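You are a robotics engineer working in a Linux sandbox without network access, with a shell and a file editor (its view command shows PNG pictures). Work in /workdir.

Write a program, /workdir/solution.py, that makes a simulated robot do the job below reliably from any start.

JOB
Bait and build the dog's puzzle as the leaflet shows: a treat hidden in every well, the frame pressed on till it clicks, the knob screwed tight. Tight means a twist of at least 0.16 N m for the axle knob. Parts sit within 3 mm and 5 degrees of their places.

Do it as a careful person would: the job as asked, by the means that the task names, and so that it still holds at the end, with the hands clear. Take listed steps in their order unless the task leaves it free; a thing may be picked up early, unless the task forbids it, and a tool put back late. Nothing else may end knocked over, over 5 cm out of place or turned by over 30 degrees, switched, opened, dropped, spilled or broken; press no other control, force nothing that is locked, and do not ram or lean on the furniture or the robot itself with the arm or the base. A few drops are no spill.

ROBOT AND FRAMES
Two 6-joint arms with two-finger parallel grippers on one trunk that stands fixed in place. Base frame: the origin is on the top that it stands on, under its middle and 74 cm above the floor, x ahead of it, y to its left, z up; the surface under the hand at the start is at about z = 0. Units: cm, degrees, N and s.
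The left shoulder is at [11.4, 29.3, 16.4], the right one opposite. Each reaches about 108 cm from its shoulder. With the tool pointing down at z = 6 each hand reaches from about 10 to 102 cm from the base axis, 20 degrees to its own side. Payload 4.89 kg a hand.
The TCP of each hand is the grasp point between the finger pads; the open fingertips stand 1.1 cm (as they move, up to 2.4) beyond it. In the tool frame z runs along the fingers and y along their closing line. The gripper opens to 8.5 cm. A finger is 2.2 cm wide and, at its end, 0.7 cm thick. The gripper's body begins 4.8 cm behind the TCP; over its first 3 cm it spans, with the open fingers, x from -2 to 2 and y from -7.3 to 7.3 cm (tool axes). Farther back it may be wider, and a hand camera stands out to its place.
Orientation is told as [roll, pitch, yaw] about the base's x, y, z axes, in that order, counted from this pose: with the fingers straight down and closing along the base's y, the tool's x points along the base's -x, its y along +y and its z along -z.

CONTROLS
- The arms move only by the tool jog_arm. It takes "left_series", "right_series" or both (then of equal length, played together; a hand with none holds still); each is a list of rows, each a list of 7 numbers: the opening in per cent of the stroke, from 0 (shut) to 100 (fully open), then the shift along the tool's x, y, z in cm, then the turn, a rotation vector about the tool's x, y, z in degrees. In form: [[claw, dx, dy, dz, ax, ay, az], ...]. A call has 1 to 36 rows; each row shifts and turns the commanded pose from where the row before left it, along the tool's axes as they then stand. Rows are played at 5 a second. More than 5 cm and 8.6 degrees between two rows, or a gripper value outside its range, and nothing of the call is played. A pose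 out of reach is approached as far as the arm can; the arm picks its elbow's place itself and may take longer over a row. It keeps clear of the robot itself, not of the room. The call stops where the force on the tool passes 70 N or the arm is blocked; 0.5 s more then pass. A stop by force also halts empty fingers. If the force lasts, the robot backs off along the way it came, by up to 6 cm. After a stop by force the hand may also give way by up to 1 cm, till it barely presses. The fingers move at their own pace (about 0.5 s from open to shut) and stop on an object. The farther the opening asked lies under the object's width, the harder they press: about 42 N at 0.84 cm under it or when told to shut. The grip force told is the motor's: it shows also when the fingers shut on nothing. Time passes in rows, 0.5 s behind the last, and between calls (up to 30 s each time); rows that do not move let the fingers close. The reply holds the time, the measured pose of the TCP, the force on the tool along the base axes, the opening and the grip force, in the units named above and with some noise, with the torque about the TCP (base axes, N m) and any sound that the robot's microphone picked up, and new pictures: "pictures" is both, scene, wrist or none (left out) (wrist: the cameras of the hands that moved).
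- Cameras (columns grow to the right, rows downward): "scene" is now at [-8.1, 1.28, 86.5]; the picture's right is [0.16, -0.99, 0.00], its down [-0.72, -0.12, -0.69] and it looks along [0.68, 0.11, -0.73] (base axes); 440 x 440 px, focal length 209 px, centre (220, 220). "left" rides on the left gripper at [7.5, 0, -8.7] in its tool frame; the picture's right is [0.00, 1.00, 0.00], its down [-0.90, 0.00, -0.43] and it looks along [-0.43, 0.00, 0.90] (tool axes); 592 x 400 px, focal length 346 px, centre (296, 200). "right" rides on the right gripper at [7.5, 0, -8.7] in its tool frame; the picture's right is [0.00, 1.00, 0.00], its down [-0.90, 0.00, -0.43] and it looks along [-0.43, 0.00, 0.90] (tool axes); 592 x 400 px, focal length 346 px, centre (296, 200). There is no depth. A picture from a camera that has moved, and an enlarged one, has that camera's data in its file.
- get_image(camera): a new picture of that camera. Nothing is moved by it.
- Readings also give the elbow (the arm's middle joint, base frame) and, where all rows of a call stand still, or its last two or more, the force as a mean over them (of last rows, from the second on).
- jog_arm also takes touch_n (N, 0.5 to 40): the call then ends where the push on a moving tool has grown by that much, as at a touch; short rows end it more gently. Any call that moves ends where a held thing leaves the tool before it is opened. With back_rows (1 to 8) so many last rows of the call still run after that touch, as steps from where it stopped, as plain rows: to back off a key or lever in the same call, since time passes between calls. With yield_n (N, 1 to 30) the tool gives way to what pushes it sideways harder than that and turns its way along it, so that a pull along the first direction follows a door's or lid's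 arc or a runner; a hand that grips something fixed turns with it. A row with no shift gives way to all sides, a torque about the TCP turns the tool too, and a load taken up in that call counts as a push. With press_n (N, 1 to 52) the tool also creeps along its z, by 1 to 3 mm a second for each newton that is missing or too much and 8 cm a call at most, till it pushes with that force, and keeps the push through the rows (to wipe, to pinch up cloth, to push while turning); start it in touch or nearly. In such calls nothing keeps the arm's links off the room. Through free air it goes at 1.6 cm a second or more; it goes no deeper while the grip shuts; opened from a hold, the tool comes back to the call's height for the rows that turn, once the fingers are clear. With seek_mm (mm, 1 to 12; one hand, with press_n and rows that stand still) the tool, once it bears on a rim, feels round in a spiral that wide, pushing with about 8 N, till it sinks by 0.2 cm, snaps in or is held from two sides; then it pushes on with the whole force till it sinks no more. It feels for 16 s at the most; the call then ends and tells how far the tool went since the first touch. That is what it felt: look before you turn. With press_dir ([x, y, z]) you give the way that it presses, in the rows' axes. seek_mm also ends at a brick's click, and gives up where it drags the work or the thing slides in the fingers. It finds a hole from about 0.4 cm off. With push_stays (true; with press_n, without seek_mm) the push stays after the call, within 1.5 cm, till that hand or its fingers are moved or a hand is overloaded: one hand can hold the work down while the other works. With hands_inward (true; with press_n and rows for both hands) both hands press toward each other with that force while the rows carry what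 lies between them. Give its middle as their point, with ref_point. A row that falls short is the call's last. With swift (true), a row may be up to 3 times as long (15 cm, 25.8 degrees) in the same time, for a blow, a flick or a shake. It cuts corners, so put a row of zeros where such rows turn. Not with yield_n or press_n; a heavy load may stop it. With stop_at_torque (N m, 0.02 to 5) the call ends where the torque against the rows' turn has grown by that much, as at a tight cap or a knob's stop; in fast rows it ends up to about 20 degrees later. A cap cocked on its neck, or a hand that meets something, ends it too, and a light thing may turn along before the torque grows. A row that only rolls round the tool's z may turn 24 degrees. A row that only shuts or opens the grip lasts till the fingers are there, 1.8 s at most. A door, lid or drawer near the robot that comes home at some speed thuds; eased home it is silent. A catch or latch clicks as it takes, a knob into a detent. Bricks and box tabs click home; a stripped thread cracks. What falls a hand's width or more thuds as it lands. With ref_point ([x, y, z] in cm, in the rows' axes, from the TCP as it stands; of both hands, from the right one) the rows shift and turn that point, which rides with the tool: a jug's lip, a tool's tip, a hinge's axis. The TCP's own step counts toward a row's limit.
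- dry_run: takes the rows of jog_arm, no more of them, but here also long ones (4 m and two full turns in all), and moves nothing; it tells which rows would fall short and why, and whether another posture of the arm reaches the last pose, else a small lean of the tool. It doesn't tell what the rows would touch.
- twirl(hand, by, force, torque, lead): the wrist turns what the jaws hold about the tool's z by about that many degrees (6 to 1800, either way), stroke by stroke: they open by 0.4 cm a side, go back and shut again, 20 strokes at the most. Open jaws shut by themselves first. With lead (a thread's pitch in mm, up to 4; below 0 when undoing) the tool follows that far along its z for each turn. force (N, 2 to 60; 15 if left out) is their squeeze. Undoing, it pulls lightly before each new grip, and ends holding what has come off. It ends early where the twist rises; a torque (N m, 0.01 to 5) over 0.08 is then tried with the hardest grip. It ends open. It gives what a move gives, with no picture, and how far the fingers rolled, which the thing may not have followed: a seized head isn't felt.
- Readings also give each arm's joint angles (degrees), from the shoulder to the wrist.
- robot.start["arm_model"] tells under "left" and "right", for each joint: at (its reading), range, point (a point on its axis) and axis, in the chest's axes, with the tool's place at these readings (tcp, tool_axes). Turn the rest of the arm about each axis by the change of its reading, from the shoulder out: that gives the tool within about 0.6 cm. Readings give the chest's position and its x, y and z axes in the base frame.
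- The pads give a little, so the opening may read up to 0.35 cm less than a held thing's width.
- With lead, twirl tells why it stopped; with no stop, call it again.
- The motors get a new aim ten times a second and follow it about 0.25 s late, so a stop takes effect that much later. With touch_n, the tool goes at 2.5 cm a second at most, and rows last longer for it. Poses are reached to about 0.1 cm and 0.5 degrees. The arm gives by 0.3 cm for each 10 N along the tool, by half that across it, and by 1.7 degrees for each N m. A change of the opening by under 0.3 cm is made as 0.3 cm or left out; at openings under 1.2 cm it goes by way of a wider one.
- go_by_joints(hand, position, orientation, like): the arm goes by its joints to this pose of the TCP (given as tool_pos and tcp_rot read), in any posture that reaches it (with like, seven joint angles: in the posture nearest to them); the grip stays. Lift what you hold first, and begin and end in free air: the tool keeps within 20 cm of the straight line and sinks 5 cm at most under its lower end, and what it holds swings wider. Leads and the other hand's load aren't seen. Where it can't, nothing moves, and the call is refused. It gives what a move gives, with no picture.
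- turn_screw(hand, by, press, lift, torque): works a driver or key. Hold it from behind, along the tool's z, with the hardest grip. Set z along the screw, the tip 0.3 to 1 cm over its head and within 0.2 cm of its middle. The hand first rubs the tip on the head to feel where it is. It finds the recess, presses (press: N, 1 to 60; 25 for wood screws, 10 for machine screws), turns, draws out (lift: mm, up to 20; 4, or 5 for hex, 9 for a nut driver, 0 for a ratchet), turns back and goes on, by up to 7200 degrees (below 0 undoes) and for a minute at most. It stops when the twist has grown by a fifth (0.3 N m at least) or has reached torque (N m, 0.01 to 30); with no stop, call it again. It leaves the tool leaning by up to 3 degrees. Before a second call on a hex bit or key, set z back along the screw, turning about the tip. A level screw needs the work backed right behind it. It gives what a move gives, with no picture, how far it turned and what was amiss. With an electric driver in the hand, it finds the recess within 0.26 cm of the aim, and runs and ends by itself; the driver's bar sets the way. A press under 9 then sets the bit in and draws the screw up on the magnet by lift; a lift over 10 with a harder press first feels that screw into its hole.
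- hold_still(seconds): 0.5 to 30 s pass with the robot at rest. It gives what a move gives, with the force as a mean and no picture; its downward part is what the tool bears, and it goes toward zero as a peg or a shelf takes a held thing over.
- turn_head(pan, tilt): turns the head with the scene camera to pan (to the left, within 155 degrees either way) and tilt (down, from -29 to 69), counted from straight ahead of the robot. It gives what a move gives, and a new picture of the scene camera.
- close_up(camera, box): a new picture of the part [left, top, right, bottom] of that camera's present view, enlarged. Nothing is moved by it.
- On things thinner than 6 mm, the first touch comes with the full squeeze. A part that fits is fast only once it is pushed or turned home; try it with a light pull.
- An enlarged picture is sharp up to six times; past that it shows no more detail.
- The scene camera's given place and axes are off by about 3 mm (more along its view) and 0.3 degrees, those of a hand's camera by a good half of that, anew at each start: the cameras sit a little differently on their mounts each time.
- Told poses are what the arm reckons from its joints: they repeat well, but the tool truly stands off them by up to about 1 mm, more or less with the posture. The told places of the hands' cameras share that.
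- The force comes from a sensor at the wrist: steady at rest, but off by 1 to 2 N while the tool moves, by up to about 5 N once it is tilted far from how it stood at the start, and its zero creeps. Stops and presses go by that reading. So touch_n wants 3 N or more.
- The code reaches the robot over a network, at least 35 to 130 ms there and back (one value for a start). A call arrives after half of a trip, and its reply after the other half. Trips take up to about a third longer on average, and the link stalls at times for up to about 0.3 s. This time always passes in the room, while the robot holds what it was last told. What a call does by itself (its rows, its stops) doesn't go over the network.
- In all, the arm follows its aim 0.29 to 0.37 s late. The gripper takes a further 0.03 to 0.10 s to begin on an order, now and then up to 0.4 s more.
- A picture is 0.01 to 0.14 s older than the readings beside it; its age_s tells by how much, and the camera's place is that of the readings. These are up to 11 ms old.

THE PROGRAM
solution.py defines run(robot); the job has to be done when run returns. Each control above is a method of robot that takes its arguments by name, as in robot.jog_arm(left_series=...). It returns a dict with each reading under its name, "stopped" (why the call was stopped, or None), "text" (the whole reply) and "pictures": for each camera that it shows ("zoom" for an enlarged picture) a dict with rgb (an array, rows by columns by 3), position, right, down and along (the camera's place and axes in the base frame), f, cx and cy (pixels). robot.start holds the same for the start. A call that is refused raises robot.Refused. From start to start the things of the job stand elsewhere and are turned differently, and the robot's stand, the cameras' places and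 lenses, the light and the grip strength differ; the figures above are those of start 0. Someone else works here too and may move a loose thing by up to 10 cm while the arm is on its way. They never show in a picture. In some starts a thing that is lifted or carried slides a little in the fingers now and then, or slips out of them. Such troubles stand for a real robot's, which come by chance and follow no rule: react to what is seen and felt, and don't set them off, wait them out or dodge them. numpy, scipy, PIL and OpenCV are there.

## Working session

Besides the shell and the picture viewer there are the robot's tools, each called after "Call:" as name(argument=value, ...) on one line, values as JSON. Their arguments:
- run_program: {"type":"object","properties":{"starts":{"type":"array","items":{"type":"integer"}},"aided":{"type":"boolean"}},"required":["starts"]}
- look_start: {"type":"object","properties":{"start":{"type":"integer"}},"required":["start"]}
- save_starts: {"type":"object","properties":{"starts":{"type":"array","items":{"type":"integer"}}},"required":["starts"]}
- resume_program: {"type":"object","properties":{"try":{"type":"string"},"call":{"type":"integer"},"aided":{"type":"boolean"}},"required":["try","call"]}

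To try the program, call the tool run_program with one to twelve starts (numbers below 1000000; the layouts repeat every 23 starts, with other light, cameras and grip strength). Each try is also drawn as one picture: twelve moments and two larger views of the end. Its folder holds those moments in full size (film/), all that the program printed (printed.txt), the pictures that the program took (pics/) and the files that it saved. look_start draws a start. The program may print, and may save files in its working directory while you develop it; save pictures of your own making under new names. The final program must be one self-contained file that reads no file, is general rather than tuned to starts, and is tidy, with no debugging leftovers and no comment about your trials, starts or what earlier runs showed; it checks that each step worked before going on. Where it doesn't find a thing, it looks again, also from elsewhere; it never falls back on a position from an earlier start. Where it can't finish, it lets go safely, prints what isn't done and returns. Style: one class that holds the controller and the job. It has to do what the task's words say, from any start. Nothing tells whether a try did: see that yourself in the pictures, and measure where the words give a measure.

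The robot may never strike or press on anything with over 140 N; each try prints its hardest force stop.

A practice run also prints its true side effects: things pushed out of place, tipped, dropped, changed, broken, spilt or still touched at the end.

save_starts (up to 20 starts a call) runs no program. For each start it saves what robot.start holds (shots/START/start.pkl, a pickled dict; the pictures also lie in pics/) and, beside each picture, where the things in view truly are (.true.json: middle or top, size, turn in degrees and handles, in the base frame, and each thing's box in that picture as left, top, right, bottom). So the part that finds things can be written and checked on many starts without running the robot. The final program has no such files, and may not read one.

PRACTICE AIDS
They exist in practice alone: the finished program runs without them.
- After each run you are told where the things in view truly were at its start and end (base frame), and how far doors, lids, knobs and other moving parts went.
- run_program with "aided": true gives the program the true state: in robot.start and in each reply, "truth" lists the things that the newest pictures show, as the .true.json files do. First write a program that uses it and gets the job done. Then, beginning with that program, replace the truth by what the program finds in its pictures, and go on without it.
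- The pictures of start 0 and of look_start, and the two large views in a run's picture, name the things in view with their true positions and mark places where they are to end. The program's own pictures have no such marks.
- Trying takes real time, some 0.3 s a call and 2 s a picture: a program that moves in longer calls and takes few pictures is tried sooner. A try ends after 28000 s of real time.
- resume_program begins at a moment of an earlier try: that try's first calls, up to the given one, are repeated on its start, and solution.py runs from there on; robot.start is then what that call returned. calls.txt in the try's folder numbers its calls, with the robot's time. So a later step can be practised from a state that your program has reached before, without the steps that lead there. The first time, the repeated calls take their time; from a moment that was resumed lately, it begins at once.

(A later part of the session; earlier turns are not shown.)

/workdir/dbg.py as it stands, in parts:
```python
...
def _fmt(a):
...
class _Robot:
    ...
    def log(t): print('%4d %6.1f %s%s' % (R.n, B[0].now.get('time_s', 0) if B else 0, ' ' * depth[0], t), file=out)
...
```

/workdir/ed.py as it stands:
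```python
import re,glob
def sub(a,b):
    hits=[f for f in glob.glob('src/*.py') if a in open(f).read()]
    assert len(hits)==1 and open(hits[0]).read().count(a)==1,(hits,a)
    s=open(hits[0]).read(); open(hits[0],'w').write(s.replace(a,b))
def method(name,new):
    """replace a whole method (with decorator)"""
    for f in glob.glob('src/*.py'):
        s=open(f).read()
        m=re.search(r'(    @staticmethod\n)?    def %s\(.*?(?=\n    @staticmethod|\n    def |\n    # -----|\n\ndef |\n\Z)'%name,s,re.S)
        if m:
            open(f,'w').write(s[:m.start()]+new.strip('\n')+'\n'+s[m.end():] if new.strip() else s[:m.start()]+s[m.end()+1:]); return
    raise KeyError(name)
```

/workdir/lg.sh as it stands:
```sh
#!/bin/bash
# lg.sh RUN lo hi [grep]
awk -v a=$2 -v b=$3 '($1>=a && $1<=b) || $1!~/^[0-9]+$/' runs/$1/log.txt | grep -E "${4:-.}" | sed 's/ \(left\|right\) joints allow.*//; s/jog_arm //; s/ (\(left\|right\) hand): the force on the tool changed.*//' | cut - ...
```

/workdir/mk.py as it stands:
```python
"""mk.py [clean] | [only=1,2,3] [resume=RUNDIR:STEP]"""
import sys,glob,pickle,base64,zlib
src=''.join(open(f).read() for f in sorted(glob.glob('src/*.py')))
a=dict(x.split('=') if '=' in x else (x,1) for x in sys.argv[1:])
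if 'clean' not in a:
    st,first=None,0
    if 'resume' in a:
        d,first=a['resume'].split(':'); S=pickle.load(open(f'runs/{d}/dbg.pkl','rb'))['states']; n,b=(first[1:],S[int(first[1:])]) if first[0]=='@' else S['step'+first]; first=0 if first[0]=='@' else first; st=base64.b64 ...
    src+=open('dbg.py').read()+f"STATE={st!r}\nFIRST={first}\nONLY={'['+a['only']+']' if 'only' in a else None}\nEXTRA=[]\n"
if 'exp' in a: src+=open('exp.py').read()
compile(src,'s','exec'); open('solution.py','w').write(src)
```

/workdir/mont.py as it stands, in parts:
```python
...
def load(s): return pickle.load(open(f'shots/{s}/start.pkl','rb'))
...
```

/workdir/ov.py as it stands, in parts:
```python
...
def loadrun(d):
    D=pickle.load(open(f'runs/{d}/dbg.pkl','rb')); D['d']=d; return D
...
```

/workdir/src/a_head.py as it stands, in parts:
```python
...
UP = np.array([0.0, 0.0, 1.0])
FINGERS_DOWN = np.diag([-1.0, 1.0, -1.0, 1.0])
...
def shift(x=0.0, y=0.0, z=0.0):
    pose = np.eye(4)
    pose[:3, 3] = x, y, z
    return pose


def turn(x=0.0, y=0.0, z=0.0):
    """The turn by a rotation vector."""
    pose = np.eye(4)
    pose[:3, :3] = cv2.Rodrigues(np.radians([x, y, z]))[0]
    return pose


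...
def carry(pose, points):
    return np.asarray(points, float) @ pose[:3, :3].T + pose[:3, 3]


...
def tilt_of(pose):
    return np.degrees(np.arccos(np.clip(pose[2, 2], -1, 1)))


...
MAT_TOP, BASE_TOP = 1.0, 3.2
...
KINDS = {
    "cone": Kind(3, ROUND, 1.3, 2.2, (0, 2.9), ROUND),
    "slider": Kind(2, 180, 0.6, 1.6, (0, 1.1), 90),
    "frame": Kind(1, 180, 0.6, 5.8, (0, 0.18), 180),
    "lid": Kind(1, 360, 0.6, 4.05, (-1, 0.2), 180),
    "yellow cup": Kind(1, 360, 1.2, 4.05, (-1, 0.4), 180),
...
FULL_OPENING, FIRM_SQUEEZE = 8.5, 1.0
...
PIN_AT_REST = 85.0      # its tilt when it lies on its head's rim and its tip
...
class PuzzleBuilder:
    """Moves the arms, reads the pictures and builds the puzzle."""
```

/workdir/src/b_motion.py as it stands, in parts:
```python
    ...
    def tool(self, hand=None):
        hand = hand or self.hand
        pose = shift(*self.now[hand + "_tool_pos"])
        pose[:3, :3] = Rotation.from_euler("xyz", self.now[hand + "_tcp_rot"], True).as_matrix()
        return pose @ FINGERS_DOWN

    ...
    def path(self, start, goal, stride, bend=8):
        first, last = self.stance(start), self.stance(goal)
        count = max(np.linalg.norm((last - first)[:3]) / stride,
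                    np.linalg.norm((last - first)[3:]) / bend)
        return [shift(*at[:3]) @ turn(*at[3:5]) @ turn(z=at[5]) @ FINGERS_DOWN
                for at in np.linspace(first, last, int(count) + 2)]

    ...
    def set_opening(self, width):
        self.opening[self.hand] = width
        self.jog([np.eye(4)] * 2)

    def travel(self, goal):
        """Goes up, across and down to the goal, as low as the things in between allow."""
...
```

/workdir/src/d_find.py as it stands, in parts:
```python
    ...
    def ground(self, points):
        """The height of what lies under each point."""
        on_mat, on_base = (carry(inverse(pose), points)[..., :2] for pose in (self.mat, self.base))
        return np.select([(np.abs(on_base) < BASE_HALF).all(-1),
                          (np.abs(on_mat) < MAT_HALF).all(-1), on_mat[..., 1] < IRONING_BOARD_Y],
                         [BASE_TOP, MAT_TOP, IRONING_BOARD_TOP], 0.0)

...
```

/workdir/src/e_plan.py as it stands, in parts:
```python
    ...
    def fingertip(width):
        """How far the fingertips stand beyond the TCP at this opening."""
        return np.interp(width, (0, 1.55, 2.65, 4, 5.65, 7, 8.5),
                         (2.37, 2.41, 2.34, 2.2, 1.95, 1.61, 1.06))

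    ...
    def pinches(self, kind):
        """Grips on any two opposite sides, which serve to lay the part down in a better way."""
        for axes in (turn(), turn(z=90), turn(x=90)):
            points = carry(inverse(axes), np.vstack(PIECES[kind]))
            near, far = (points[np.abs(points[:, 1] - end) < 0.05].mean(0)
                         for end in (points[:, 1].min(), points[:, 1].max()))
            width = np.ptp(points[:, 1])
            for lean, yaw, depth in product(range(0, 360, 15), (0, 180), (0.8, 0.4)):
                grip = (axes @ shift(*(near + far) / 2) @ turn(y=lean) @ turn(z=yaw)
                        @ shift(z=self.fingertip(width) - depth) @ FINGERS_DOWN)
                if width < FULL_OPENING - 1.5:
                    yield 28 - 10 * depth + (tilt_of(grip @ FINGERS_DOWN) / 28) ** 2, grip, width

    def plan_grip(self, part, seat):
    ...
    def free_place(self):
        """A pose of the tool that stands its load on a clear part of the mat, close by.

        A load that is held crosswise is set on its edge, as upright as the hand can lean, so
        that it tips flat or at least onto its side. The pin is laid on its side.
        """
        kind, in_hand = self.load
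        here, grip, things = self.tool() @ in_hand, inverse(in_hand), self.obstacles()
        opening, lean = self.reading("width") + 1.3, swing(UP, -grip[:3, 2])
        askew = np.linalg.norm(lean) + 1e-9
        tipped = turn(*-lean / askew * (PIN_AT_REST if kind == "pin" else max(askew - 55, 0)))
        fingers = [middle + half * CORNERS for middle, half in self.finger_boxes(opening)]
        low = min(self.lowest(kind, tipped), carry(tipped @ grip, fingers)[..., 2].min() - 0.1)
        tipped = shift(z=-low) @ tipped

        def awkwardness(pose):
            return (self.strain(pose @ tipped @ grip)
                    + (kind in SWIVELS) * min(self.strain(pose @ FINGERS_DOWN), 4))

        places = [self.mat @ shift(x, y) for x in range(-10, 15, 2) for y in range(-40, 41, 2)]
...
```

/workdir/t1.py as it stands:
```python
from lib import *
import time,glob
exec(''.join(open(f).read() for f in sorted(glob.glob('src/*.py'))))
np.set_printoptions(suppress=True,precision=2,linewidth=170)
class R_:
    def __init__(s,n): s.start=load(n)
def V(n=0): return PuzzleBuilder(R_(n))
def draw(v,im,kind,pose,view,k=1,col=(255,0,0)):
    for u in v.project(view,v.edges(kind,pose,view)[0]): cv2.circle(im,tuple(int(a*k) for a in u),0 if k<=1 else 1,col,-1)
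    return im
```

```bash
cd /workdir && python3 - <<'E'
from ed import *
sub('''            for lean, yaw, depth in product(range(0, 360, 15), (0, 180), (0.8, 0.4)):
                grip = (axes @ shift(*(near + far) / 2) @ turn(y=lean) @ turn(z=yaw)
                        @ shift(z=self.fingertip(width) - depth) @ FINGERS_DOWN)
                if width < FULL_OPENING - 1.5:
                    yield 28 - 10 * depth + (tilt_of(grip @ FINGERS_DOWN) / 28) ** 2, grip, width
''','''            for lean, yaw, (aside, depth) in product(range(0, 360, 15), (0, 180),
                                                     ((0, 0.8), (0, 0.4), (-0.5, 0.4), (0.5, 0.4))):
                grip = (axes @ shift(*(near + far) / 2) @ turn(y=lean) @ turn(z=yaw)
                        @ shift(aside, 0, self.fingertip(width) - depth) @ FINGERS_DOWN)
                if width < FULL_OPENING - 1.5:
                    cost = 32 - 10 * depth + 4 * abs(aside) + (self.least_tilt(grip) / 20) ** 2
                    yield cost, grip, width

    @staticmethod
    def least_tilt(grip):
        """How far from upright a part stays in this grip when the hand leans as far as it can."""
        camera_below = grip[2, 0] < -0.1
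        return max(tilt_of(grip @ FINGERS_DOWN) - (40 if camera_below else 55), 0)
''')
sub('''        askew = np.linalg.norm(lean) + 1e-9
        tipped = turn(*-lean / askew * (PIN_AT_REST if kind == "pin" else max(askew - 55, 0)))
''','''        tilt = PIN_AT_REST if kind == "pin" else self.least_tilt(grip)
        tipped = turn(*-tilt * lean / (np.linalg.norm(lean) + 1e-9))
''')
E
python3 mk.py; time python3 t30.py '023*'
```

```text
48 treat (103,) [57.8, 18.0, 1.6] 0 0.1s tool <57.8 18.0 3.7 y-15 t0> rel 0 w 2.6 4.1 roll 0 crowd 0
48 slider (333,) [49.5, 22.0, 2.4] 0 0.2s tool <49.5 22.0 4.5 y0 t0> rel 0 w 1.6 3.1 roll -0 crowd 0
48 slider (365, 370) [45.7, 2.5, 5.0] 13 0.2s tool <45.8 3.0 7.0 y-90 t13> rel 0 w 1.6 3.1 roll -0 crowd 0
48 cone (494,) [36.1, 11.5, 3.3] 0 0.1s tool <36.1 11.5 6.3 y-30 t0> rel 0 w 2.2 3.7 roll 0 crowd 0
48 cone (620, 625) [34.6, 37.4, 2.9] 22 0.1s tool <33.5 37.5 5.5 y-0 t22> rel 0 w 2.2 3.7 roll 0 crowd 0
48 cone (721, 726) [46.5, 16.6, 2.7] 108 0.1s tool <46.5 18.6 3.9 y-90 t18> rel 90 w 2.2 3.7 roll 0 crowd 0 -> <46.4 17.6 6.4 y30 t55> part tilt 35 low 1.0 0.0s
48 orange cup (797,) [40.3, -42.1, 2.0] 0 0.1s tool <39.0 -41.9 3.6 y-9 t0> rel 0 w 4.0 5.5 roll 0 crowd 0
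48 yellow cup (912,) [43.8, -32.5, 2.0] 0 0.1s tool <42.5 -32.5 3.6 y-0 t0> rel 0 w 4.0 5.5 roll 0 crowd 0
48 yellow cup (963, 968) [47.1, -19.8, 3.0] 95 0.1s tool <47.6 -19.8 5.0 y2 t9> rel 90 w 2.0 3.5 roll 5 crowd 0 -> <48.0 -33.2 4.6 y75 t55> part tilt 35 low 1.1 1.3s
48 treat (1032, 1037) [70.3, 41.9, 1.1] 31 0.1s tool <70.6 43.0 2.9 y75 t31> rel 0 w 2.6 4.1 roll -0 crowd 0
48 lid (1157,) [43.8, -24.5, 1.5] 0 0.1s tool <42.5 -24.5 3.4 y-0 t0> rel 0 w 4.0 5.5 roll -0 crowd 0
48 ring (1269, 1274) [55.7, -44.9, 1.4] 1 0.1s tool <55.7 -44.9 3.5 y-15 t1> rel 0 w 2.8 4.3 roll -0 crowd 0
48 knob (1484, 1490) [65.4, -44.9, 2.1] 0 0.1s tool <65.4 -44.9 3.6 y-14 t0> rel 0 w 3.2 4.8 roll 0 crowd 0
48 knob (1562, 1567) [48.7, -7.2, 4.6] 28 0.9s tool <49.3 -6.9 6.3 y86 t19> rel 20 w 3.2 4.0 roll 19 crowd 5 -> <64.9 -8.3 3.9 y75 t20> part tilt 0 low 1.0 0.5s
48 pin (1713,) [55.5, -25.5, 5.1] 0 0.3s tool <55.5 -25.5 9.6 y15 t0> rel 0 w 1.8 3.3 roll -0 crowd 0
48 pin (1775, 1780) [64.5, -20.5, 1.7] 86 0.3s tool <68.3 -18.7 3.7 y26 t36> rel 50 w 1.8 3.3 roll -0 crowd 0
53 frame (385,) [64.5, -22.0, 1.5] 0 0.1s tool <64.5 -22.0 3.1 y90 t0> rel 0 w 5.8 7.3 roll -0 crowd 0
53 cone (595, 600) [33.6, 44.6, 2.8] 15 0.2s tool <33.0 44.6 5.8 y0 t5> rel 10 w 2.2 3.7 roll -0 crowd 0 -> <43.1 44.1 6.4 y30 t10> part tilt 0 low 1.0 0.0s
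53 treat (706, 711) [50.2, 52.2, 1.1] 27 0.1s tool <50.2 53.2 2.9 y90 t27> rel 0 w 2.6 4.1 roll -0 crowd 0
53 treat (744, 749) [50.7, 8.5, 4.5] 48 0.6s tool <50.2 7.8 6.6 y-98 t11> rel 50 w 2.6 3.3 roll 11 crowd 0 -> <65.1 10.5 3.9 y-105 t40> part tilt 10 low 1.0 0.5s
53 treat (788,) [62.0, 11.6, 1.6] 0 0.2s tool <61.9 11.6 3.7 y-0 t0> rel 0 w 2.6 4.1 roll -0 crowd 0
53 yellow cup (860, 865) [46.8, -8.6, 3.0] 34 0.7s tool <45.6 -10.1 4.9 y5 t34> rel 10 w 4.0 4.8 roll 34 crowd 22 -> <44.0 -24.0 4.5 y-0 t10> part tilt 0 low 1.0 1.2s
53 lid (1017,) [45.2, -15.5, 1.5] 0 0.2s tool <43.9 -15.2 3.4 y-13 t0> rel 0 w 4.0 4.8 roll 0 crowd 16
53 ring (1111, 1116) [48.4, -7.4, 2.3] 90 8.7s tool <48.4 -8.1 4.1 y93 t0> rel 90 w 2.8 4.3 roll -0 crowd 64 -> <45.0 -16.8 3.7 y-90 t55> part tilt 35 low 1.0 0.5s
53 knob (1337, 1342) [42.4, -13.8, 2.1] 179 0.6s tool <42.0 -14.0 3.6 y22 t16> rel 165 w 3.4 4.9 roll 0 crowd 0 -> <43.2 -18.2 3.9 y-60 t55> part tilt 110 low 1.0 0.1s
53 knob (1404, 1409) [47.4, 3.8, 4.8] 91 4.0s tool <47.5 4.1 6.4 y-91 t2> rel 90 w 3.2 4.0 roll -2 crowd 42 -> <65.4 8.5 3.8 y45 t55> part tilt 35 low 1.0 0.3s
53 knob (1431, 1436) [64.9, 6.0, 2.1] 179 0.4s tool <65.4 6.8 3.5 y-119 t45> rel 135 w 3.4 4.9 roll 1 crowd 0 -> <65.3 6.6 3.4 y60 t55> part tilt 80 low 1.0 0.0s
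53 pin (1688, 1693) [53.3, -4.3, 3.9] 83 0.8s tool <56.9 -4.6 6.0 y175 t13> rel 70 w 1.8 3.3 roll -0 crowd 0 -> <45.0 -21.7 3.8 y90 t15> part tilt 85 low 1.0 0.3s
61 treat (116, 121) [70.9, 28.4, 1.1] 34 0.1s tool <72.1 28.3 2.8 y-0 t34> rel 0 w 2.6 4.1 roll -0 crowd 1
61 treat (194, 199) [34.9, 37.4, 1.1] 149 0.1s tool <33.8 37.4 2.8 y-4 t31> rel 0 w 2.6 4.1 roll 0 crowd 0
61 slider (367, 372) [45.8, 12.4, 5.0] 13 0.2s tool <45.8 12.8 7.0 y-90 t13> rel 0 w 1.6 3.1 roll -1 crowd 0
61 cone (676, 681) [32.2, 15.0, 2.3] 140 0.1s tool <31.9 14.9 4.6 y-179 t35> rel 105 w 4.4 5.9 roll 0 crowd 0 -> <43.6 28.2 3.7 y30 t55> part tilt 50 low 1.0 0.1s
61 treat (887, 892) [63.5, 51.7, 1.2] 137 0.1s tool <63.5 53.0 2.7 y90 t43> rel 0 w 2.6 4.1 roll 0 crowd 0
61 treat (931, 936) [56.6, 19.2, 4.3] 30 0.3s tool <57.0 19.3 6.4 y59 t13> rel 40 w 2.6 4.1 roll 8 crowd 0 -> <56.4 26.4 3.8 y-45 t40> part tilt 0 low 1.0 0.1s
61 ring (1417, 1422) [49.6, -9.6, 1.4] 0 0.2s tool <49.6 -9.7 3.5 y60 t0> rel 0 w 2.8 4.3 roll -0 crowd 0
61 ring (1457,) [49.0, -10.1, 1.4] 0 7.3s tool <48.9 -10.1 3.5 y-0 t0> rel 0 w 2.8 3.5 roll 0 crowd 18
61 knob (1568, 1573) [48.3, -4.8, 4.8] 89 3.5s tool <48.9 -6.2 6.0 y-67 t34> rel 90 w 2.2 2.9 roll 1 crowd 16 -> <47.1 -13.1 4.6 y-15 t55> part tilt 35 low 2.0 0.1s
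61 pin (1714, 1719) [31.8, 6.7, 0.7] 85 3.7s 
real	2m6.922s
user	2m6.730s
sys	0m0.106s
```

```bash
cd /workdir && cat > exp.py <<'E'

_insert = PuzzleBuilder.insert; _persist = PuzzleBuilder.persist; _plan = PuzzleBuilder.plan_grip
DROPS = {'treat': 1, 'slider': 1, 'cone': 1, 'frame': 0, 'orange cup': 0, 'yellow cup': 1, 'lid': 0, 'ring': 1, 'knob': 1, 'pin': 1}
_S = {}
def _ins(self, seat, entry, stop):
    kind = self.load.kind
    rng = _S.setdefault('rng', np.random.default_rng(int(abs(self.base[0, 3]) * 1e4)))
    if DROPS[kind] and tilt_of(FINGERS_DOWN @ self.load.in_hand) < 7:
        DROPS[kind] -= 1
        here = self.tool() @ self.load.in_hand
        goal = self.base @ shift(z=entry + 1.5 - seat[2, 3]) @ seat
        way = (goal - here)[:3, 3]
        f = next((f for f in np.arange(0, 1, .01) if self.ground(here[:3, 3] + way * f) == BASE_TOP), 1) + rng.uniform(-.8, .4) / np.linalg.norm(way[:2])
        self.travel(shift(*way[:2] * f, max(way[2], 0) + (5 if kind in ('cone', 'slider', 'treat') else 0)) @ self.tool())
        self.log('STEP !! TEST DROP %s f=%.2f %s' % (kind, f, _fmt(self.tool() @ self.load.in_hand)))
        _S['drag'] = kind in ('treat', 'pin') or rng.uniform() < .4
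        self.set_opening(KINDS[kind].width + .8)
    return _insert(self, seat, entry, stop)
def _pl(self, part, seat):
    if _S.pop('drag', 0): return None
    return _plan(self, part, seat)
def _per(self, m, a):
    try: return _persist(self, m, a)
    except Unfinished as e:
        self.log('STEP !! GAVE UP %r' % e); print('gave up', e); self.stray = None
PuzzleBuilder.insert = _ins; PuzzleBuilder.persist = _per; PuzzleBuilder.plan_grip = _pl
E
python3 mk.py exp only=0,6,9,12,14,16,17,18,19
```

```text
(no output)
```

Call:
run_program(starts=[54,57,58], aided=true)

```text
start 54: the program ran to its end; ended at 3100 s after 2371 calls; force stops 0; side effects: none; picture: runs/024_start54/film.png
truly, at the start (base frame, cm): swivel cup middle [39.7, -35.9, 1.9], turned 156.0 degrees; swivel cup middle [38.9, -22.9, 2.0], turned 106.0 degrees; swivel lid middle [43.8, -14.5, 1.5], turned 90.0 degrees; spacer ring middle [48.1, -25.3, 1.4], turned 4.0 degrees; lock pin middle [55.5, -15.5, 5.1], turned 90.0 degrees; puzzle slider middle [43.1, 49.4, 2.4], turned -173.0 degrees; puzzle slider middle [50.8, 41.7, 2.4], turned 2.0 degrees; hiding cone middle [40.4, 31.2, 3.3], turned -176.0 degrees; hiding cone middle [33.9, 41.5, 2.8], turned 4.0 degrees; hiding cone middle [55.0, 49.1, 3.3], turned 179.0 degrees; round dog treat middle [67.2, 27.7, 1.6], turned 6.0 degrees; round dog treat middle [51.8, 33.1, 1.6], turned 70.0 degrees; round dog treat middle [34.2, 49.1, 0.6], turned -172.0 degrees; round dog treat middle [41.3, 39.6, 1.6], turned -2.0 degrees; round dog treat middle [53.0, 27.8, 1.6], turned 85.0 degrees; round dog treat middle [63.8, 34.3, 1.6], turned 90.0 degrees
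truly, at the end (base frame, cm): swivel cup middle [48.6, -1.1, 4.2], turned 89.0 degrees; swivel cup middle [47.2, -9.9, 2.0], turned 83.0 degrees; swivel lid middle [43.8, -14.6, 1.5], turned 90.0 degrees; spacer ring middle [44.8, -1.1, 5.6], turned 111.0 degrees; lock pin middle [55.2, -12.0, 1.7], turned 167.0 degrees; puzzle slider middle [43.1, 49.4, 2.4], turned -173.0 degrees; puzzle slider middle [45.0, 7.9, 4.6], turned 90.0 degrees; hiding cone middle [55.8, 16.1, 4.8], turned 13.0 degrees; hiding cone middle [33.9, 41.5, 2.8], turned 4.0 degrees; hiding cone middle [55.0, 49.1, 3.3], turned 179.0 degrees; round dog treat middle [49.8, 33.2, 1.6], turned 70.0 degrees; round dog treat middle [34.2, 49.1, 0.6], turned -172.0 degrees; round dog treat middle [41.3, 39.6, 1.6], turned -2.0 degrees; round dog treat middle [56.9, 28.9, 1.6], turned -160.0 degrees; round dog treat middle [63.8, 34.3, 1.6], turned 90.0 degrees; axle knob middle [44.2, -21.9, 2.1], turned 7.0 degrees
gave up the hand's camera doesn't show the base where it should be
gave up the hand's camera doesn't show the base where it should be
gave up there is no room to take the yellow cup
gave up there is no room to take the lid
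gave up no loose ring is in sight
gave up no loose knob is in sight
gave up there is no room to take the pin

start 57: the program ran to its end; ended at 341 s after 309 calls; force stops 0; side effects: sniff slider is still touched; picture: runs/024_start57/film.png
truly, at the start (base frame, cm): swivel cup middle [43.6, -31.8, 1.7], turned -35.0 degrees; swivel cup middle [43.8, -17.5, 2.0], turned 90.0 degrees; swivel lid middle [43.8, -9.5, 1.5], turned 90.0 degrees; spacer ring middle [55.5, -18.0, 1.4], turned 90.0 degrees; lock pin middle [55.5, -10.5, 5.1], turned 90.0 degrees; puzzle slider middle [49.5, 37.0, 2.4], turned 90.0 degrees; puzzle slider middle [50.4, 44.6, 2.4], turned -45.0 degrees; hiding cone middle [38.4, 34.7, 3.3], turned 46.0 degrees; hiding cone middle [34.8, 44.0, 3.0], turned -14.0 degrees; hiding cone middle [41.1, 54.0, 3.3], turned 169.0 degrees; round dog treat middle [57.8, 33.0, 1.6], turned 90.0 degrees; round dog treat middle [57.5, 39.0, 1.6], turned 90.0 degrees; round dog treat middle [57.2, 45.0, 1.6], turned 90.0 degrees; round dog treat middle [48.8, 53.1, 1.6], turned 29.0 degrees; round dog treat middle [66.0, 57.2, 1.1], turned -125.0 degrees; round dog treat middle [59.0, 53.5, 1.6], turned 7.0 degrees
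truly, at the end (base frame, cm): swivel cup middle [43.6, -31.8, 1.7], turned -35.0 degrees; swivel cup middle [43.8, -17.5, 2.0], turned 90.0 degrees; swivel lid middle [43.8, -9.5, 1.5], turned 90.0 degrees; spacer ring middle [55.5, -18.0, 1.4], turned 90.0 degrees; lock pin middle [55.5, -10.5, 5.1], turned 90.0 degrees; puzzle slider middle [47.3, 31.5, 5.3], turned -85.0 degrees; puzzle slider middle [50.4, 44.6, 2.4], turned -45.0 degrees; hiding cone middle [38.4, 34.7, 3.3], turned 46.0 degrees; hiding cone middle [34.8, 44.0, 3.0], turned -14.0 degrees; round dog treat middle [55.7, 21.2, 2.4], turned 16.0 degrees; axle knob middle [55.5, -25.5, 2.1], turned 90.0 degrees; slider frame middle [64.5, -17.0, 1.5], turned 180.0 degrees; dog puzzle base middle [50.0, 13.0, 5.7], turned 90.0 degrees; baiting board middle [53.0, 13.0, 1.6], turned 90.0 degrees; dog puzzle leaflet middle [23.6, -0.6, 13.3], turned 91.0 degrees
Stopped: row 1 steps farther than a row can; nothing moved. Not done: a slider over its well; a cone over its well; the orange cup; the yellow cup; the lid; the spacer ring; the knob; the lock pin.
Stopped: row 1 steps farther than a row can; nothing moved. Not done: tidying up.

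start 58: the program ran to its end; ended at 2058 s after 1545 calls; force stops 0; side effects: none; picture: runs/024_start58/film.png
truly, at the start (base frame, cm): swivel cup middle [42.6, -36.6, 1.7], turned -49.0 degrees; swivel cup middle [43.8, -22.5, 2.0], turned 90.0 degrees; swivel lid middle [43.4, -14.6, 1.5], turned -87.0 degrees; lock pin middle [55.5, -15.5, 5.1], turned 90.0 degrees; puzzle slider middle [48.7, 48.2, 2.4], turned 175.0 degrees; puzzle slider middle [38.7, 36.3, 2.4], turned -70.0 degrees; hiding cone middle [42.8, 28.2, 3.3], turned -52.0 degrees; hiding cone middle [33.8, 43.2, 2.8], turned -105.0 degrees; hiding cone middle [41.0, 45.4, 3.3], turned 90.0 degrees; round dog treat middle [50.6, 26.7, 1.6], turned -98.0 degrees; round dog treat middle [57.5, 34.0, 1.6], turned 90.0 degrees; round dog treat middle [50.4, 32.4, 1.6], turned -19.0 degrees; round dog treat middle [55.2, 48.5, 1.6], turned -17.0 degrees; round dog treat middle [63.0, 7.5, 1.6], turned 2.0 degrees; round dog treat middle [69.3, 48.1, 1.6], turned -148.0 degrees; round dog treat middle [64.4, 40.3, 1.6], turned 90.0 degrees
truly, at the end (base frame, cm): swivel cup middle [48.6, -1.0, 4.2], turned 90.0 degrees; swivel cup middle [48.6, -1.0, 6.2], turned 90.0 degrees; swivel lid middle [48.6, -1.0, 7.7], turned 90.0 degrees; spacer ring middle [44.8, -1.0, 8.6], turned 147.0 degrees; lock pin middle [48.3, -0.9, 6.3], turned -109.0 degrees; puzzle slider middle [48.7, 48.2, 2.4], turned 175.0 degrees; puzzle slider middle [45.0, 8.0, 4.6], turned -90.0 degrees; hiding cone middle [55.8, 16.2, 4.8], turned -73.0 degrees; hiding cone middle [33.8, 43.2, 2.8], turned -105.0 degrees; hiding cone middle [41.0, 45.4, 3.3], turned 90.0 degrees; round dog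 treat middle [50.6, 26.7, 1.6], turned -98.0 degrees; round dog treat middle [57.5, 34.0, 1.6], turned 90.0 degrees; round dog treat middle [50.4, 32.4, 1.6], turned -19.0 degrees; round dog treat middle [55.2, 48.5, 1.6], turned -17.0 degrees; round dog treat middle [69.3, 48.1, 1.6], turned -148.0 degrees; round dog treat middle [64.4, 40.3, 1.6], turned 90.0 degrees
gave up no loose knob is in sight
```

```bash
cd /workdir; ./lg.sh 024_start54 0 70 | head -40; ./lg.sh 024_start57 230 320 | tail -50
```

```text
   0    0.0 === STEP -4 finding the work place
   2    0.0  best_fit(base  (V2)) -> (base <51.33 7.86 3.20 y0.1 t0.0> 0.73) 
   2    0.0 find_base() -> None 
   6    6.1  best_fit(easel  (V6)) -> (easel <30.71 9.52 0.00 y-0.1 t0.0> 0.63) 
   6    6.1  best_fit(easel  (V6)) -> (easel <30.67 9.56 0.00 y0.1 t0.0> 0.63) 
   6    6.1 find_easel() -> None 
   6    6.1 === STEP -3 finding the parts on the right
  26   31.3  calibrate !! the hand's camera doesn't show the base where it should be
  26   31.3 STEP !! Unfinished("the hand's camera doesn't show the base where it should be")
  26   31.3 STEP !! GAVE UP Unfinished("the hand's camera doesn't show the base where it should be")
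  26   31.3 === STEP -2 making room for the left arm
  29   36.0  * {'touch_n': 5} pos[15.8, 0.09, 25.95] rot[-29.8, 0.4, 90.2] F[0.6, 1.8, 0.9] T[-0.23, 0.15, -0.1] w6.04 g0.1 
  37   52.0   best_fit(easel  (V37)) -> (easel <30.55 0.04 0.00 y0.7 t0.0> 0.66) 
  37   52.0   best_fit(easel  (V37)) -> (easel <30.54 0.05 0.00 y0.8 t0.0> 0.66) 
  37   52.0  find_easel() -> None 
  37   52.0 slide_easel(<30.67 0.00 0.00 y0.1 t0.0>) -> None 
  37   52.0 === STEP -1 finding the parts on the left
  59   79.2  calibrate !! the hand's camera doesn't show the base where it should be
  59   79.2 STEP !! Unfinished("the hand's camera doesn't show the base where it should be")
  59   79.2 STEP !! GAVE UP Unfinished("the hand's camera doesn't show the base where it should be")
  59   79.2 === STEP 0 a treat in a cone's well
  63   84.8   fit(mat <54.33 7.86 1.00 y0.1 t0.0> (V63)) -> <53.96 8.09 1.00 y-0.2 t0.0> 
  67   90.0   fit(mat <53.96 8.09 1.00 y-0.2 t0.0> (V67)) -> <53.87 8.17 1.00 y-0.2 t0.0> 
  67   90.0  survey(((-12 30) (-2 12))) -> None con 34.4 41.5 0.92; con 40.3 30.9 0.83; con 54.4 48.5 0.71; sli 50.3 41.8 0.89; sli 42.4 49.2 0.86; fra 65.4 -20.2 0.24; lid 44.8 -13.8 0.85; ora 72.6 33.1 0.24; pin 55.1 -11.8 0.40;
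 235  293.5   agreement(base) -> 0.90 
 236  293.5   best_fit(slider  (V236)) -> (slider <44.86 13.01 3.35 y0.3 t0.0> 0.36) 
 236  293.5   has_colour() -> False 
 236  293.5  inspect(slider <-5.00 0.00 0.00 y0.0 t0.0> 7) -> (slider <44.86 13.01 3.35 y0.3 t0.0> 0.00) 
 236  293.5 sits(slider <-5.00 0.00 0.00 y0.0 t0.0>) -> False 
 246  301.9   best_fit(slider  (V241 V246)) -> (slider <47.38 29.88 2.91 y-0.9 t8.5> 0.37)  cpu2.0
 246  301.9   has_colour() -> True 
 251  307.6    best_fit(slider  (V251)) -> (slider <47.96 29.84 1.00 y0.1 t0.0> 0.31) 
 256  311.8    best_fit(slider  (V251 V256)) -> (slider <47.53 31.01 2.65 y5.5 t54.3> 0.72)  cpu1.5
 256  311.8    best_fit(slider  (V251 V256)) -> (slider <47.53 31.01 2.65 y5.5 t54.3> 0.72) 
 256  311.8    best_fit(slider  (V251 V256)) -> (slider <45.65 29.23 4.91 y-13.7 t93.7> 0.33) 
 256  311.8    best_fit(slider  (V251 V256)) -> (slider <47.58 30.45 3.06 y-174.8 t54.3> 0.86) 
 256  311.8    best_fit(slider  (V251 V256)) -> (slider <47.58 30.45 3.07 y-174.8 t54.3> 0.86) 
 256  311.8    best_fit(slider  (V251 V256)) -> (slider <47.69 30.52 3.04 y151.0 t64.7> 0.27) 
 256  311.8    best_fit(slider  (V251 V256)) -> (slider <47.53 31.01 2.66 y5.5 t54.3> 0.72) 
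 256  311.8    best_fit(slider  (V251 V256)) -> (slider <47.57 31.38 0.98 y5.5 t0.0> 0.17) 
 256  311.8    has_colour() -> True 
 256  311.8   measure((slider <47.38 29.88 2.91 y-0.9 t8.5> 0.37)) -> (slider <47.58 30.45 3.07 y-174.8 t54.3> 0.86)  cpu10.1
 256  311.8  trace((slider <47.76 27.32 10.56 y0.2 t0.2> 1.00)) -> (slider <47.58 30.45 3.07 y-174.8 t54.3> 0.86)  cpu12.3
 256  311.8 locate(slider) -> (slider <47.58 30.45 3.07 y-174.8 t54.3> 0.86)  cpu12.3
 257  311.8  plan_grip(slider) -> (<47.58 30.45 3.07 y-174.8 t54.3> <-0.00 -1.28 0.35 y-90.0 t90.0> 4.80 6.30) 
 261  328.5  fit(slider <47.58 30.45 3.07 y-174.8 t54.3> (V261)) -> <47.53 30.26 3.11 y-174.7 t54.4> 
 261  328.5  agreement(slider) -> 0.85 
 263  329.6  * {'touch_n': 5} pos[47.41, 31.25, 3.96] rot[0.2, -35.7, -85.2] F[0.9, -1.1, 0.0] T[0.15, 0.08, -0.06] w6.32 g0.1 
 265  334.9 pick(slider) -> None in hand <0.31 0.03 -1.30 y89.6 t89.9> w4.8 g31.5
 265  334.9  insert !! the slider is askew in the fingers
 265  334.9 STEP !! Setback('the slider is askew in the fingers')
 266  334.9  free_place() -> <47.82 33.41 3.27 y30.5 t55.0> 
 268  334.9  free_place() -> <47.82 33.41 3.27 y30.5 t55.0> 
 270  334.9  free_place() -> <47.82 33.41 3.27 y30.5 t55.0> 
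 272  334.9  free_place() -> <47.82 33.41 3.27 y30.5 t55.0> 
 274  334.9  free_place() -> <47.82 33.41 3.27 y30.5 t55.0> 
 276  334.9  free_place() -> <47.82 33.41 3.27 y30.5 t55.0> 
 278  334.9  free_place() -> <47.82 33.41 3.27 y30.5 t55.0> 
 280  334.9  free_place() -> <47.82 33.41 3.27 y30.5 t55.0> 
 282  334.9  free_place() -> <47.82 33.41 3.27 y30.5 t55.0> 
 284  334.9  free_place() -> <47.82 33.41 3.27 y30.5 t55.0> 
 286  334.9  free_place() -> <47.82 33.41 3.27 y30.5 t55.0> 
 288  334.9  free_place() -> <47.82 33.41 3.27 y30.5 t55.0> 
 290  334.9  free_place() -> <47.82 33.41 3.27 y30.5 t55.0> 
 292  334.9  free_place() -> <47.82 33.41 3.27 y30.5 t55.0> 
 294  334.9  free_place() -> <47.82 33.41 3.27 y30.5 t55.0> 
 296  334.9  free_place() -> <47.82 33.41 3.27 y30.5 t55.0> 
 298  334.9  free_place() -> <47.82 33.41 3.27 y30.5 t55.0> 
 300  334.9  free_place() -> <47.82 33.41 3.27 y30.5 t55.0> 
 302  334.9  free_place() -> <47.82 33.41 3.27 y30.5 t55.0> 
 304  334.9  free_place() -> <47.82 33.41 3.27 y30.5 t55.0> 
 306  334.9  free_place() -> <47.82 33.41 3.27 y30.5 t55.0> 
 308  334.9  free_place() -> <47.82 33.41 3.27 y30.5 t55.0> 
 309  334.9 END
```

View /workdir/runs/024_start54/film.png

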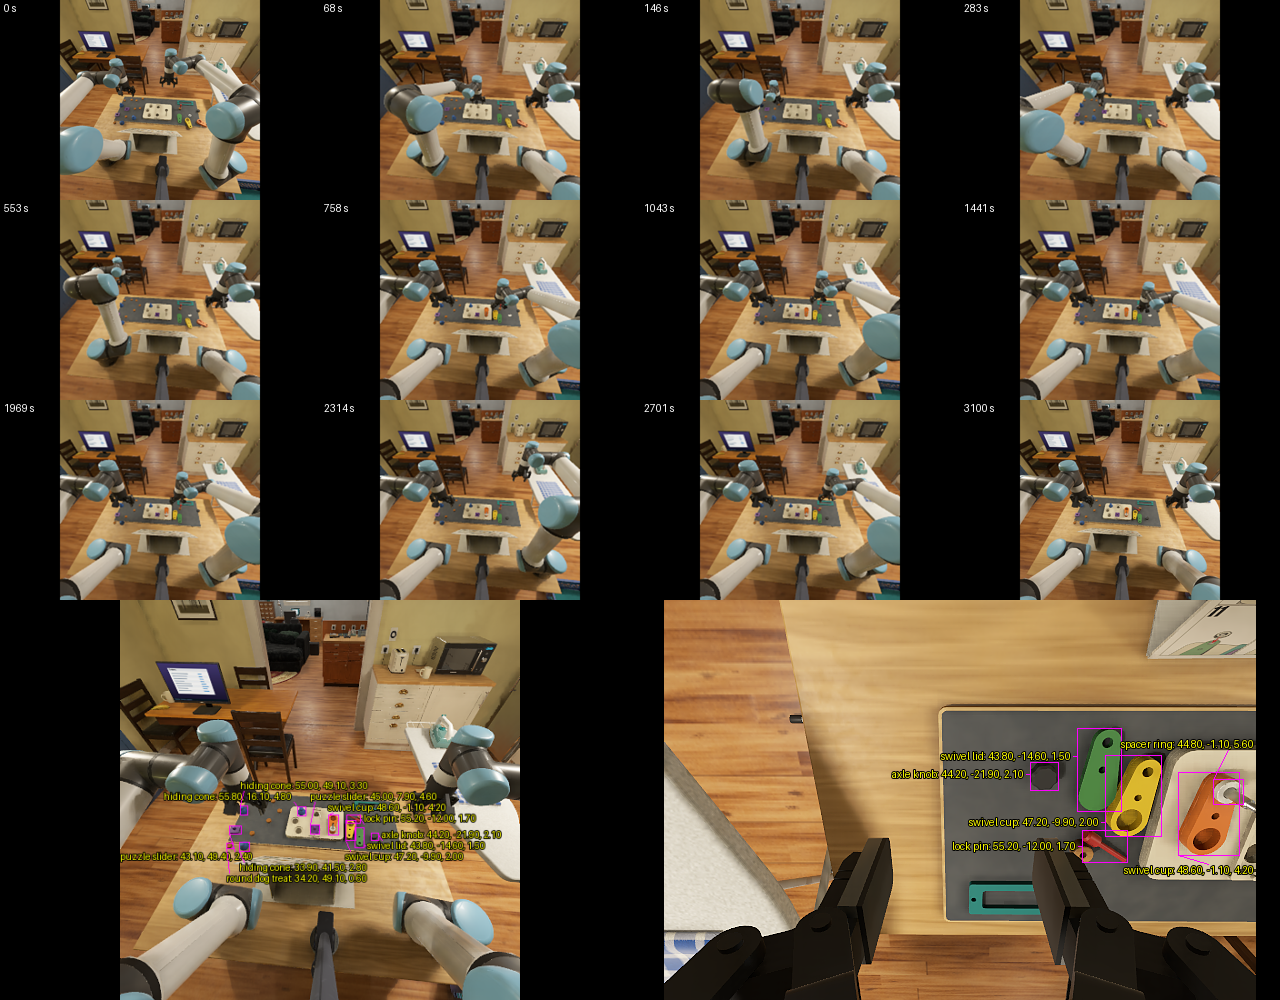

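```bash
cd /workdir && cat > t32.py <<'E'
from ov import *
import re,os
for d in sorted(os.listdir('runs')):
    if d<'017' or not os.path.exists(f'runs/{d}/dbg.pkl'): continue
    D=loadrun(d)
    bs=[f for f in D['fits'] if f[1]=='base']; es=[f for f in D['fits'] if f[1]=='easel']
    if not bs or not es: continue
    b0=bs[0][2]; b1=bs[len(bs)//3][2]
    tr=None
    for n in sorted(D['replies'])[:8]:
        for t in D['replies'][n][2].get('truth') or []:
            if 'leaflet' in t['name']: tr=t['centre']
    s=int(d.split('start')[1])%23
    import json
    T=json.load(open(glob.glob(f'shots/{s}/**/*scene*.true.json',recursive=True)[0]))
    T=T if isinstance(T,list) else T.get('things',T)
    tr=tr or next((t['centre'] for t in T if 'leaflet' in t['name']),None)
    E=pickle.load(open('easels.pkl','rb'))
    print(d,'base err',np.round((b0-b1)[:2,3],2),'easel',np.round(es[0][2][:2,3],2), np.round(carry(es[0][2],[-9.15,0,0])[:2]-tr[:2],2) if tr else None)
E
python3 t32.py
```

```text
017_start23 base err [ 0.11 -0.04] easel [32.41  2.49] None
017_start24 base err [-0.05 -0.58] easel [28.    9.41] None
017_start36 base err [-0.23  0.63] easel [28.66 12.44] None
017_start37 base err [-0.35  0.17] easel [31.71 14.6 ] None
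017_start42 base err [0.62 0.19] easel [30.68 -0.74] None
017_start43 base err [0.32 0.01] easel [28.13  9.8 ] None
018_start24 base err [-0.02 -0.42] easel [28.    9.41] None
018_start27 base err [-0.45 -0.25] easel [26.65  1.01] None
018_start33 base err [ 0.37 -0.85] easel [30.27  5.48] None
018_start37 base err [-0.38  0.16] easel [31.71 14.6 ] None
018_start40 base err [ 0.84 -0.46] easel [28.78  0.33] None
018_start44 base err [-0.15 -0.47] easel [32.36 -1.4 ] None
022_start27 base err [-0.4  -0.23] easel [26.65  1.02] None
022_start44 base err [-0.14 -0.45] easel [32.36 -1.4 ] None
022_start49 base err [-0.65 -0.43] easel [28.67  4.04] None
022_start51 base err [0.12 0.22] easel [28.56 -0.28] None
022_start52 base err [-0.25  0.55] easel [28.11  3.64] None
022_start55 base err [-0.2   0.06] easel [28.42  0.46] None
023_start48 base err [-0.7  -0.22] easel [28.71 -0.44] None
023_start53 base err [ 0.17 -0.46] easel [28.39  5.61] None
023_start61 base err [0.27 0.94] easel [29.82  9.3 ] None
024_start54 base err [ 1.39 -0.1 ] easel [30.71  9.52] None
024_start57 base err [-0.23  0.4 ] easel [33.34 16.76] None
024_start58 base err [0.34 0.23] easel [31.43 11.3 ] None
```

```bash
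cd /workdir && sed -i 's/^    print(d,.*/    print(d,"base err",np.round((b0-b1)[:2,3],2),"easel",np.round(es[0][2][:2,3],2), E.get(s) if isinstance(E,dict) else E[s])/' t32.py && python3 t32.py | cut -c1-200; sed -n 1,30p t16.py
```

```text
017_start23 base err [ 0.11 -0.04] easel [32.41  2.49] [[ 1.   -0.04  0.   32.1 ]
 [ 0.04  1.    0.    2.88]
 [ 0.    0.    1.    0.  ]
 [ 0.    0.    0.    1.  ]]
017_start24 base err [-0.05 -0.58] easel [28.    9.41] [[ 1.    0.03  0.   28.17]
 [-0.03  1.    0.   10.12]
 [ 0.    0.    1.    0.  ]
 [ 0.    0.    0.    1.  ]]
017_start36 base err [-0.23  0.63] easel [28.66 12.44] [[ 1.    0.09  0.   29.07]
 [-0.09  1.    0.   11.03]
 [ 0.    0.    1.    0.  ]
 [ 0.    0.    0.    1.  ]]
017_start37 base err [-0.35  0.17] easel [31.71 14.6 ] [[ 1.    0.08  0.   31.66]
 [-0.08  1.    0.   14.02]
 [ 0.    0.    1.    0.  ]
 [ 0.    0.    0.    1.  ]]
017_start42 base err [0.62 0.19] easel [30.68 -0.74] [[ 1.    0.08  0.   31.23]
 [-0.08  1.    0.   -0.49]
 [ 0.    0.    1.    0.  ]
 [ 0.    0.    0.    1.  ]]
017_start43 base err [0.32 0.01] easel [28.13  9.8 ] [[ 1.    0.04  0.   29.  ]
 [-0.04  1.    0.    9.89]
 [ 0.    0.    1.    0.  ]
 [ 0.    0.    0.    1.  ]]
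018_start24 base err [-0.02 -0.42] easel [28.    9.41] [[ 1.    0.03  0.   28.17]
 [-0.03  1.    0.   10.12]
 [ 0.    0.    1.    0.  ]
 [ 0.    0.    0.    1.  ]]
018_start27 base err [-0.45 -0.25] easel [26.65  1.01] [[ 1.   -0.08  0.   26.06]
 [ 0.08  1.    0.    1.04]
 [ 0.    0.    1.    0.  ]
 [ 0.    0.    0.    1.  ]]
018_start33 base err [ 0.37 -0.85] easel [30.27  5.48] [[ 1.   -0.07  0.   28.95]
 [ 0.07  1.    0.    6.2 ]
 [ 0.    0.    1.    0.  ]
 [ 0.    0.    0.    1.  ]]
018_start37 base err [-0.38  0.16] easel [31.71 14.6 ] [[ 1.    0.08  0.   31.66]
 [-0.08  1.    0.   14.02]
 [ 0.    0.    1.    0.  ]
 [ 0.    0.    0.    1.  ]]
018_start40 base err [ 0.84 -0.46] easel [28.78  0.33] [[ 0.99  0.14  0.   28.26]
 [-0.14  0.99  0.    1.51]
 [ 0.    0.    1.    0.  ]
 [ 0.    0.    0.    1.  ]]
018_start44 base err [-0.15 -0.47] easel [32.36 -1.4 ] [[ 1.    0.09  0.   31.61]
 [-0.09  1.    0.   -0.64]
 [ 0.    0.    1.    0.  ]
 [ 0.    0.    0.    1.  ]]
022_start27 base err [-0.4  -0.23] easel [26.65  1.02] [[ 1.   -0.08  0.   26.06]
 [ 0.08  1.    0.    1.04]
 [ 0.    0.    1.    0.  ]
 [ 0.    0.    0.    1.  ]]
022_start44 base err [-0.14 -0.45] easel [32.36 -1.4 ] [[ 1.    0.09  0.   31.61]
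 [-0.09  1.    0.   -0.64]
 [ 0.    0.    1.    0.  ]
 [ 0.    0.    0.    1.  ]]
022_start49 base err [-0.65 -0.43] easel [28.67  4.04] [[ 1.    0.01  0.   29.38]
 [-0.01  1.    0.    4.46]
 [ 0.    0.    1.    0.  ]
 [ 0.    0.    0.    1.  ]]
022_start51 base err [0.12 0.22] easel [28.56 -0.28] [[ 1.    0.02  0.   28.03]
 [-0.02  1.    0.    0.03]
 [ 0.    0.    1.    0.  ]
 [ 0.    0.    0.    1.  ]]
022_start52 base err [-0.25  0.55] easel [28.11  3.64] [[ 1.    0.02  0.   29.23]
 [-0.02  1.    0.    3.77]
 [ 0.    0.    1.    0.  ]
 [ 0.    0.    0.    1.  ]]
022_start55 base err [-0.2   0.06] easel [28.42  0.46] [[ 1.   -0.    0.   28.83]
 [ 0.    1.    0.    1.22]
 [ 0.    0.    1.    0.  ]
 [ 0.    0.    0.    1.  ]]
023_start48 base err [-0.7  -0.22] easel [28.71 -0.44] [[ 0.99  0.11  0.   29.15]
 [-0.11  0.99  0.   -0.07]
 [ 0.    0.    1.    0.  ]
 [ 0.    0.    0.    1.  ]]
023_start53 base err [ 0.17 -0.46] easel [28.39  5.61] [[ 1.   -0.02  0.   27.65]
 [ 0.02  1.    0.    5.69]
 [ 0.    0.    1.    0.  ]
 [ 0.    0.    0.    1.  ]]
023_start61 base err [0.27 0.94] easel [29.82  9.3 ] [[ 1.    0.04  0.   31.02]
 [-0.04  1.    0.    8.75]
 [ 0.    0.    1.    0.  ]
 [ 0.    0.    0.    1.  ]]
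024_start54 base err [ 1.39 -0.1 ] easel [30.71  9.52] [[ 1.    0.01  0.   29.35]
 [-0.01  1.    0.    9.12]
 [ 0.    0.    1.    0.  ]
 [ 0.    0.    0.    1.  ]]
024_start57 base err [-0.23  0.4 ] easel [33.34 16.76] [[ 1.    0.01  0.   32.  ]
 [-0.01  1.    0.   16.74]
 [ 0.    0.    1.    0.  ]
 [ 0.    0.    0.    1.  ]]
024_start58 base err [0.34 0.23] easel [31.43 11.3 ] [[ 1.   -0.01  0.   31.12]
 [ 0.01  1.    0.   11.13]
 [ 0.    0.    1.    0.  ]
 [ 0.    0.    0.    1.  ]]
from t1 import *
E=pickle.load(open('easels.pkl','rb'))
b=V(0)
def truth(n):
    T={}
    for f in glob.glob(f'shots/{n}/pics/*.true.json'):
        J=json.load(open(f)); J=J if isinstance(J,list) else J['things']
        for t in J:
            if 'centre' in t: T[(t['name'],*np.round(t['centre'],0))]=t
    return list(T.values())
if __name__=='__main__':
  for n in range(23):
    T=truth(n); B=[t for t in T if 'base' in t['name'] or 'pin' in t['name']]
    B=B[0]; bx,by=np.array(B['centre'][:2])-([5.5,-23.5] if 'pin' in B['name'] else 0)
    P=[t['centre'] for t in T if any(k in t['name'] for k in('cup','lid','ring','slider','cone','treat','knob','pin'))]
    def g(h,x,y,z,e,yaws=(0,)):
        b.hand=h; return max(b.arm_gap(shift(x,y,z)@turn(z=w)@shift(-1.5*(len(yaws)>1))@FINGERS_DOWN,e) for w in yaws)
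    out=[]
    for dx,ey in ((0,None),(0,0),(0,-2),(2,-1)):
        e=shift(dx,0 if ey is None else ey-E[n][1,3])@E[n]
        lw=min(g('left',bx+x,by+y,z,e) for x,y in SLIDER_WELLS+CONE_WELLS+[SWIVEL_WELL] for z in (6,12,20))
        lp=min(g('left',x,y,z,e) for x,y,_ in P if y>by for z in (3.5,16))
        rp=min(g('right',x,y,z,e) for x,y,_ in P+[(bx+14.5,by-30,0),(bx,by,0)] if y<=by for z in (3.5,16))
        out.append('%4.1f %4.1f %4.1f'%(lw,lp,rp))
    print('%2d B(%2.0f %3.0f) E(%4.1f %4.1f %4.1f)'%(n,bx,by,*E[n][:2,3],yaw_of(E[n])),' | '.join(out))
```

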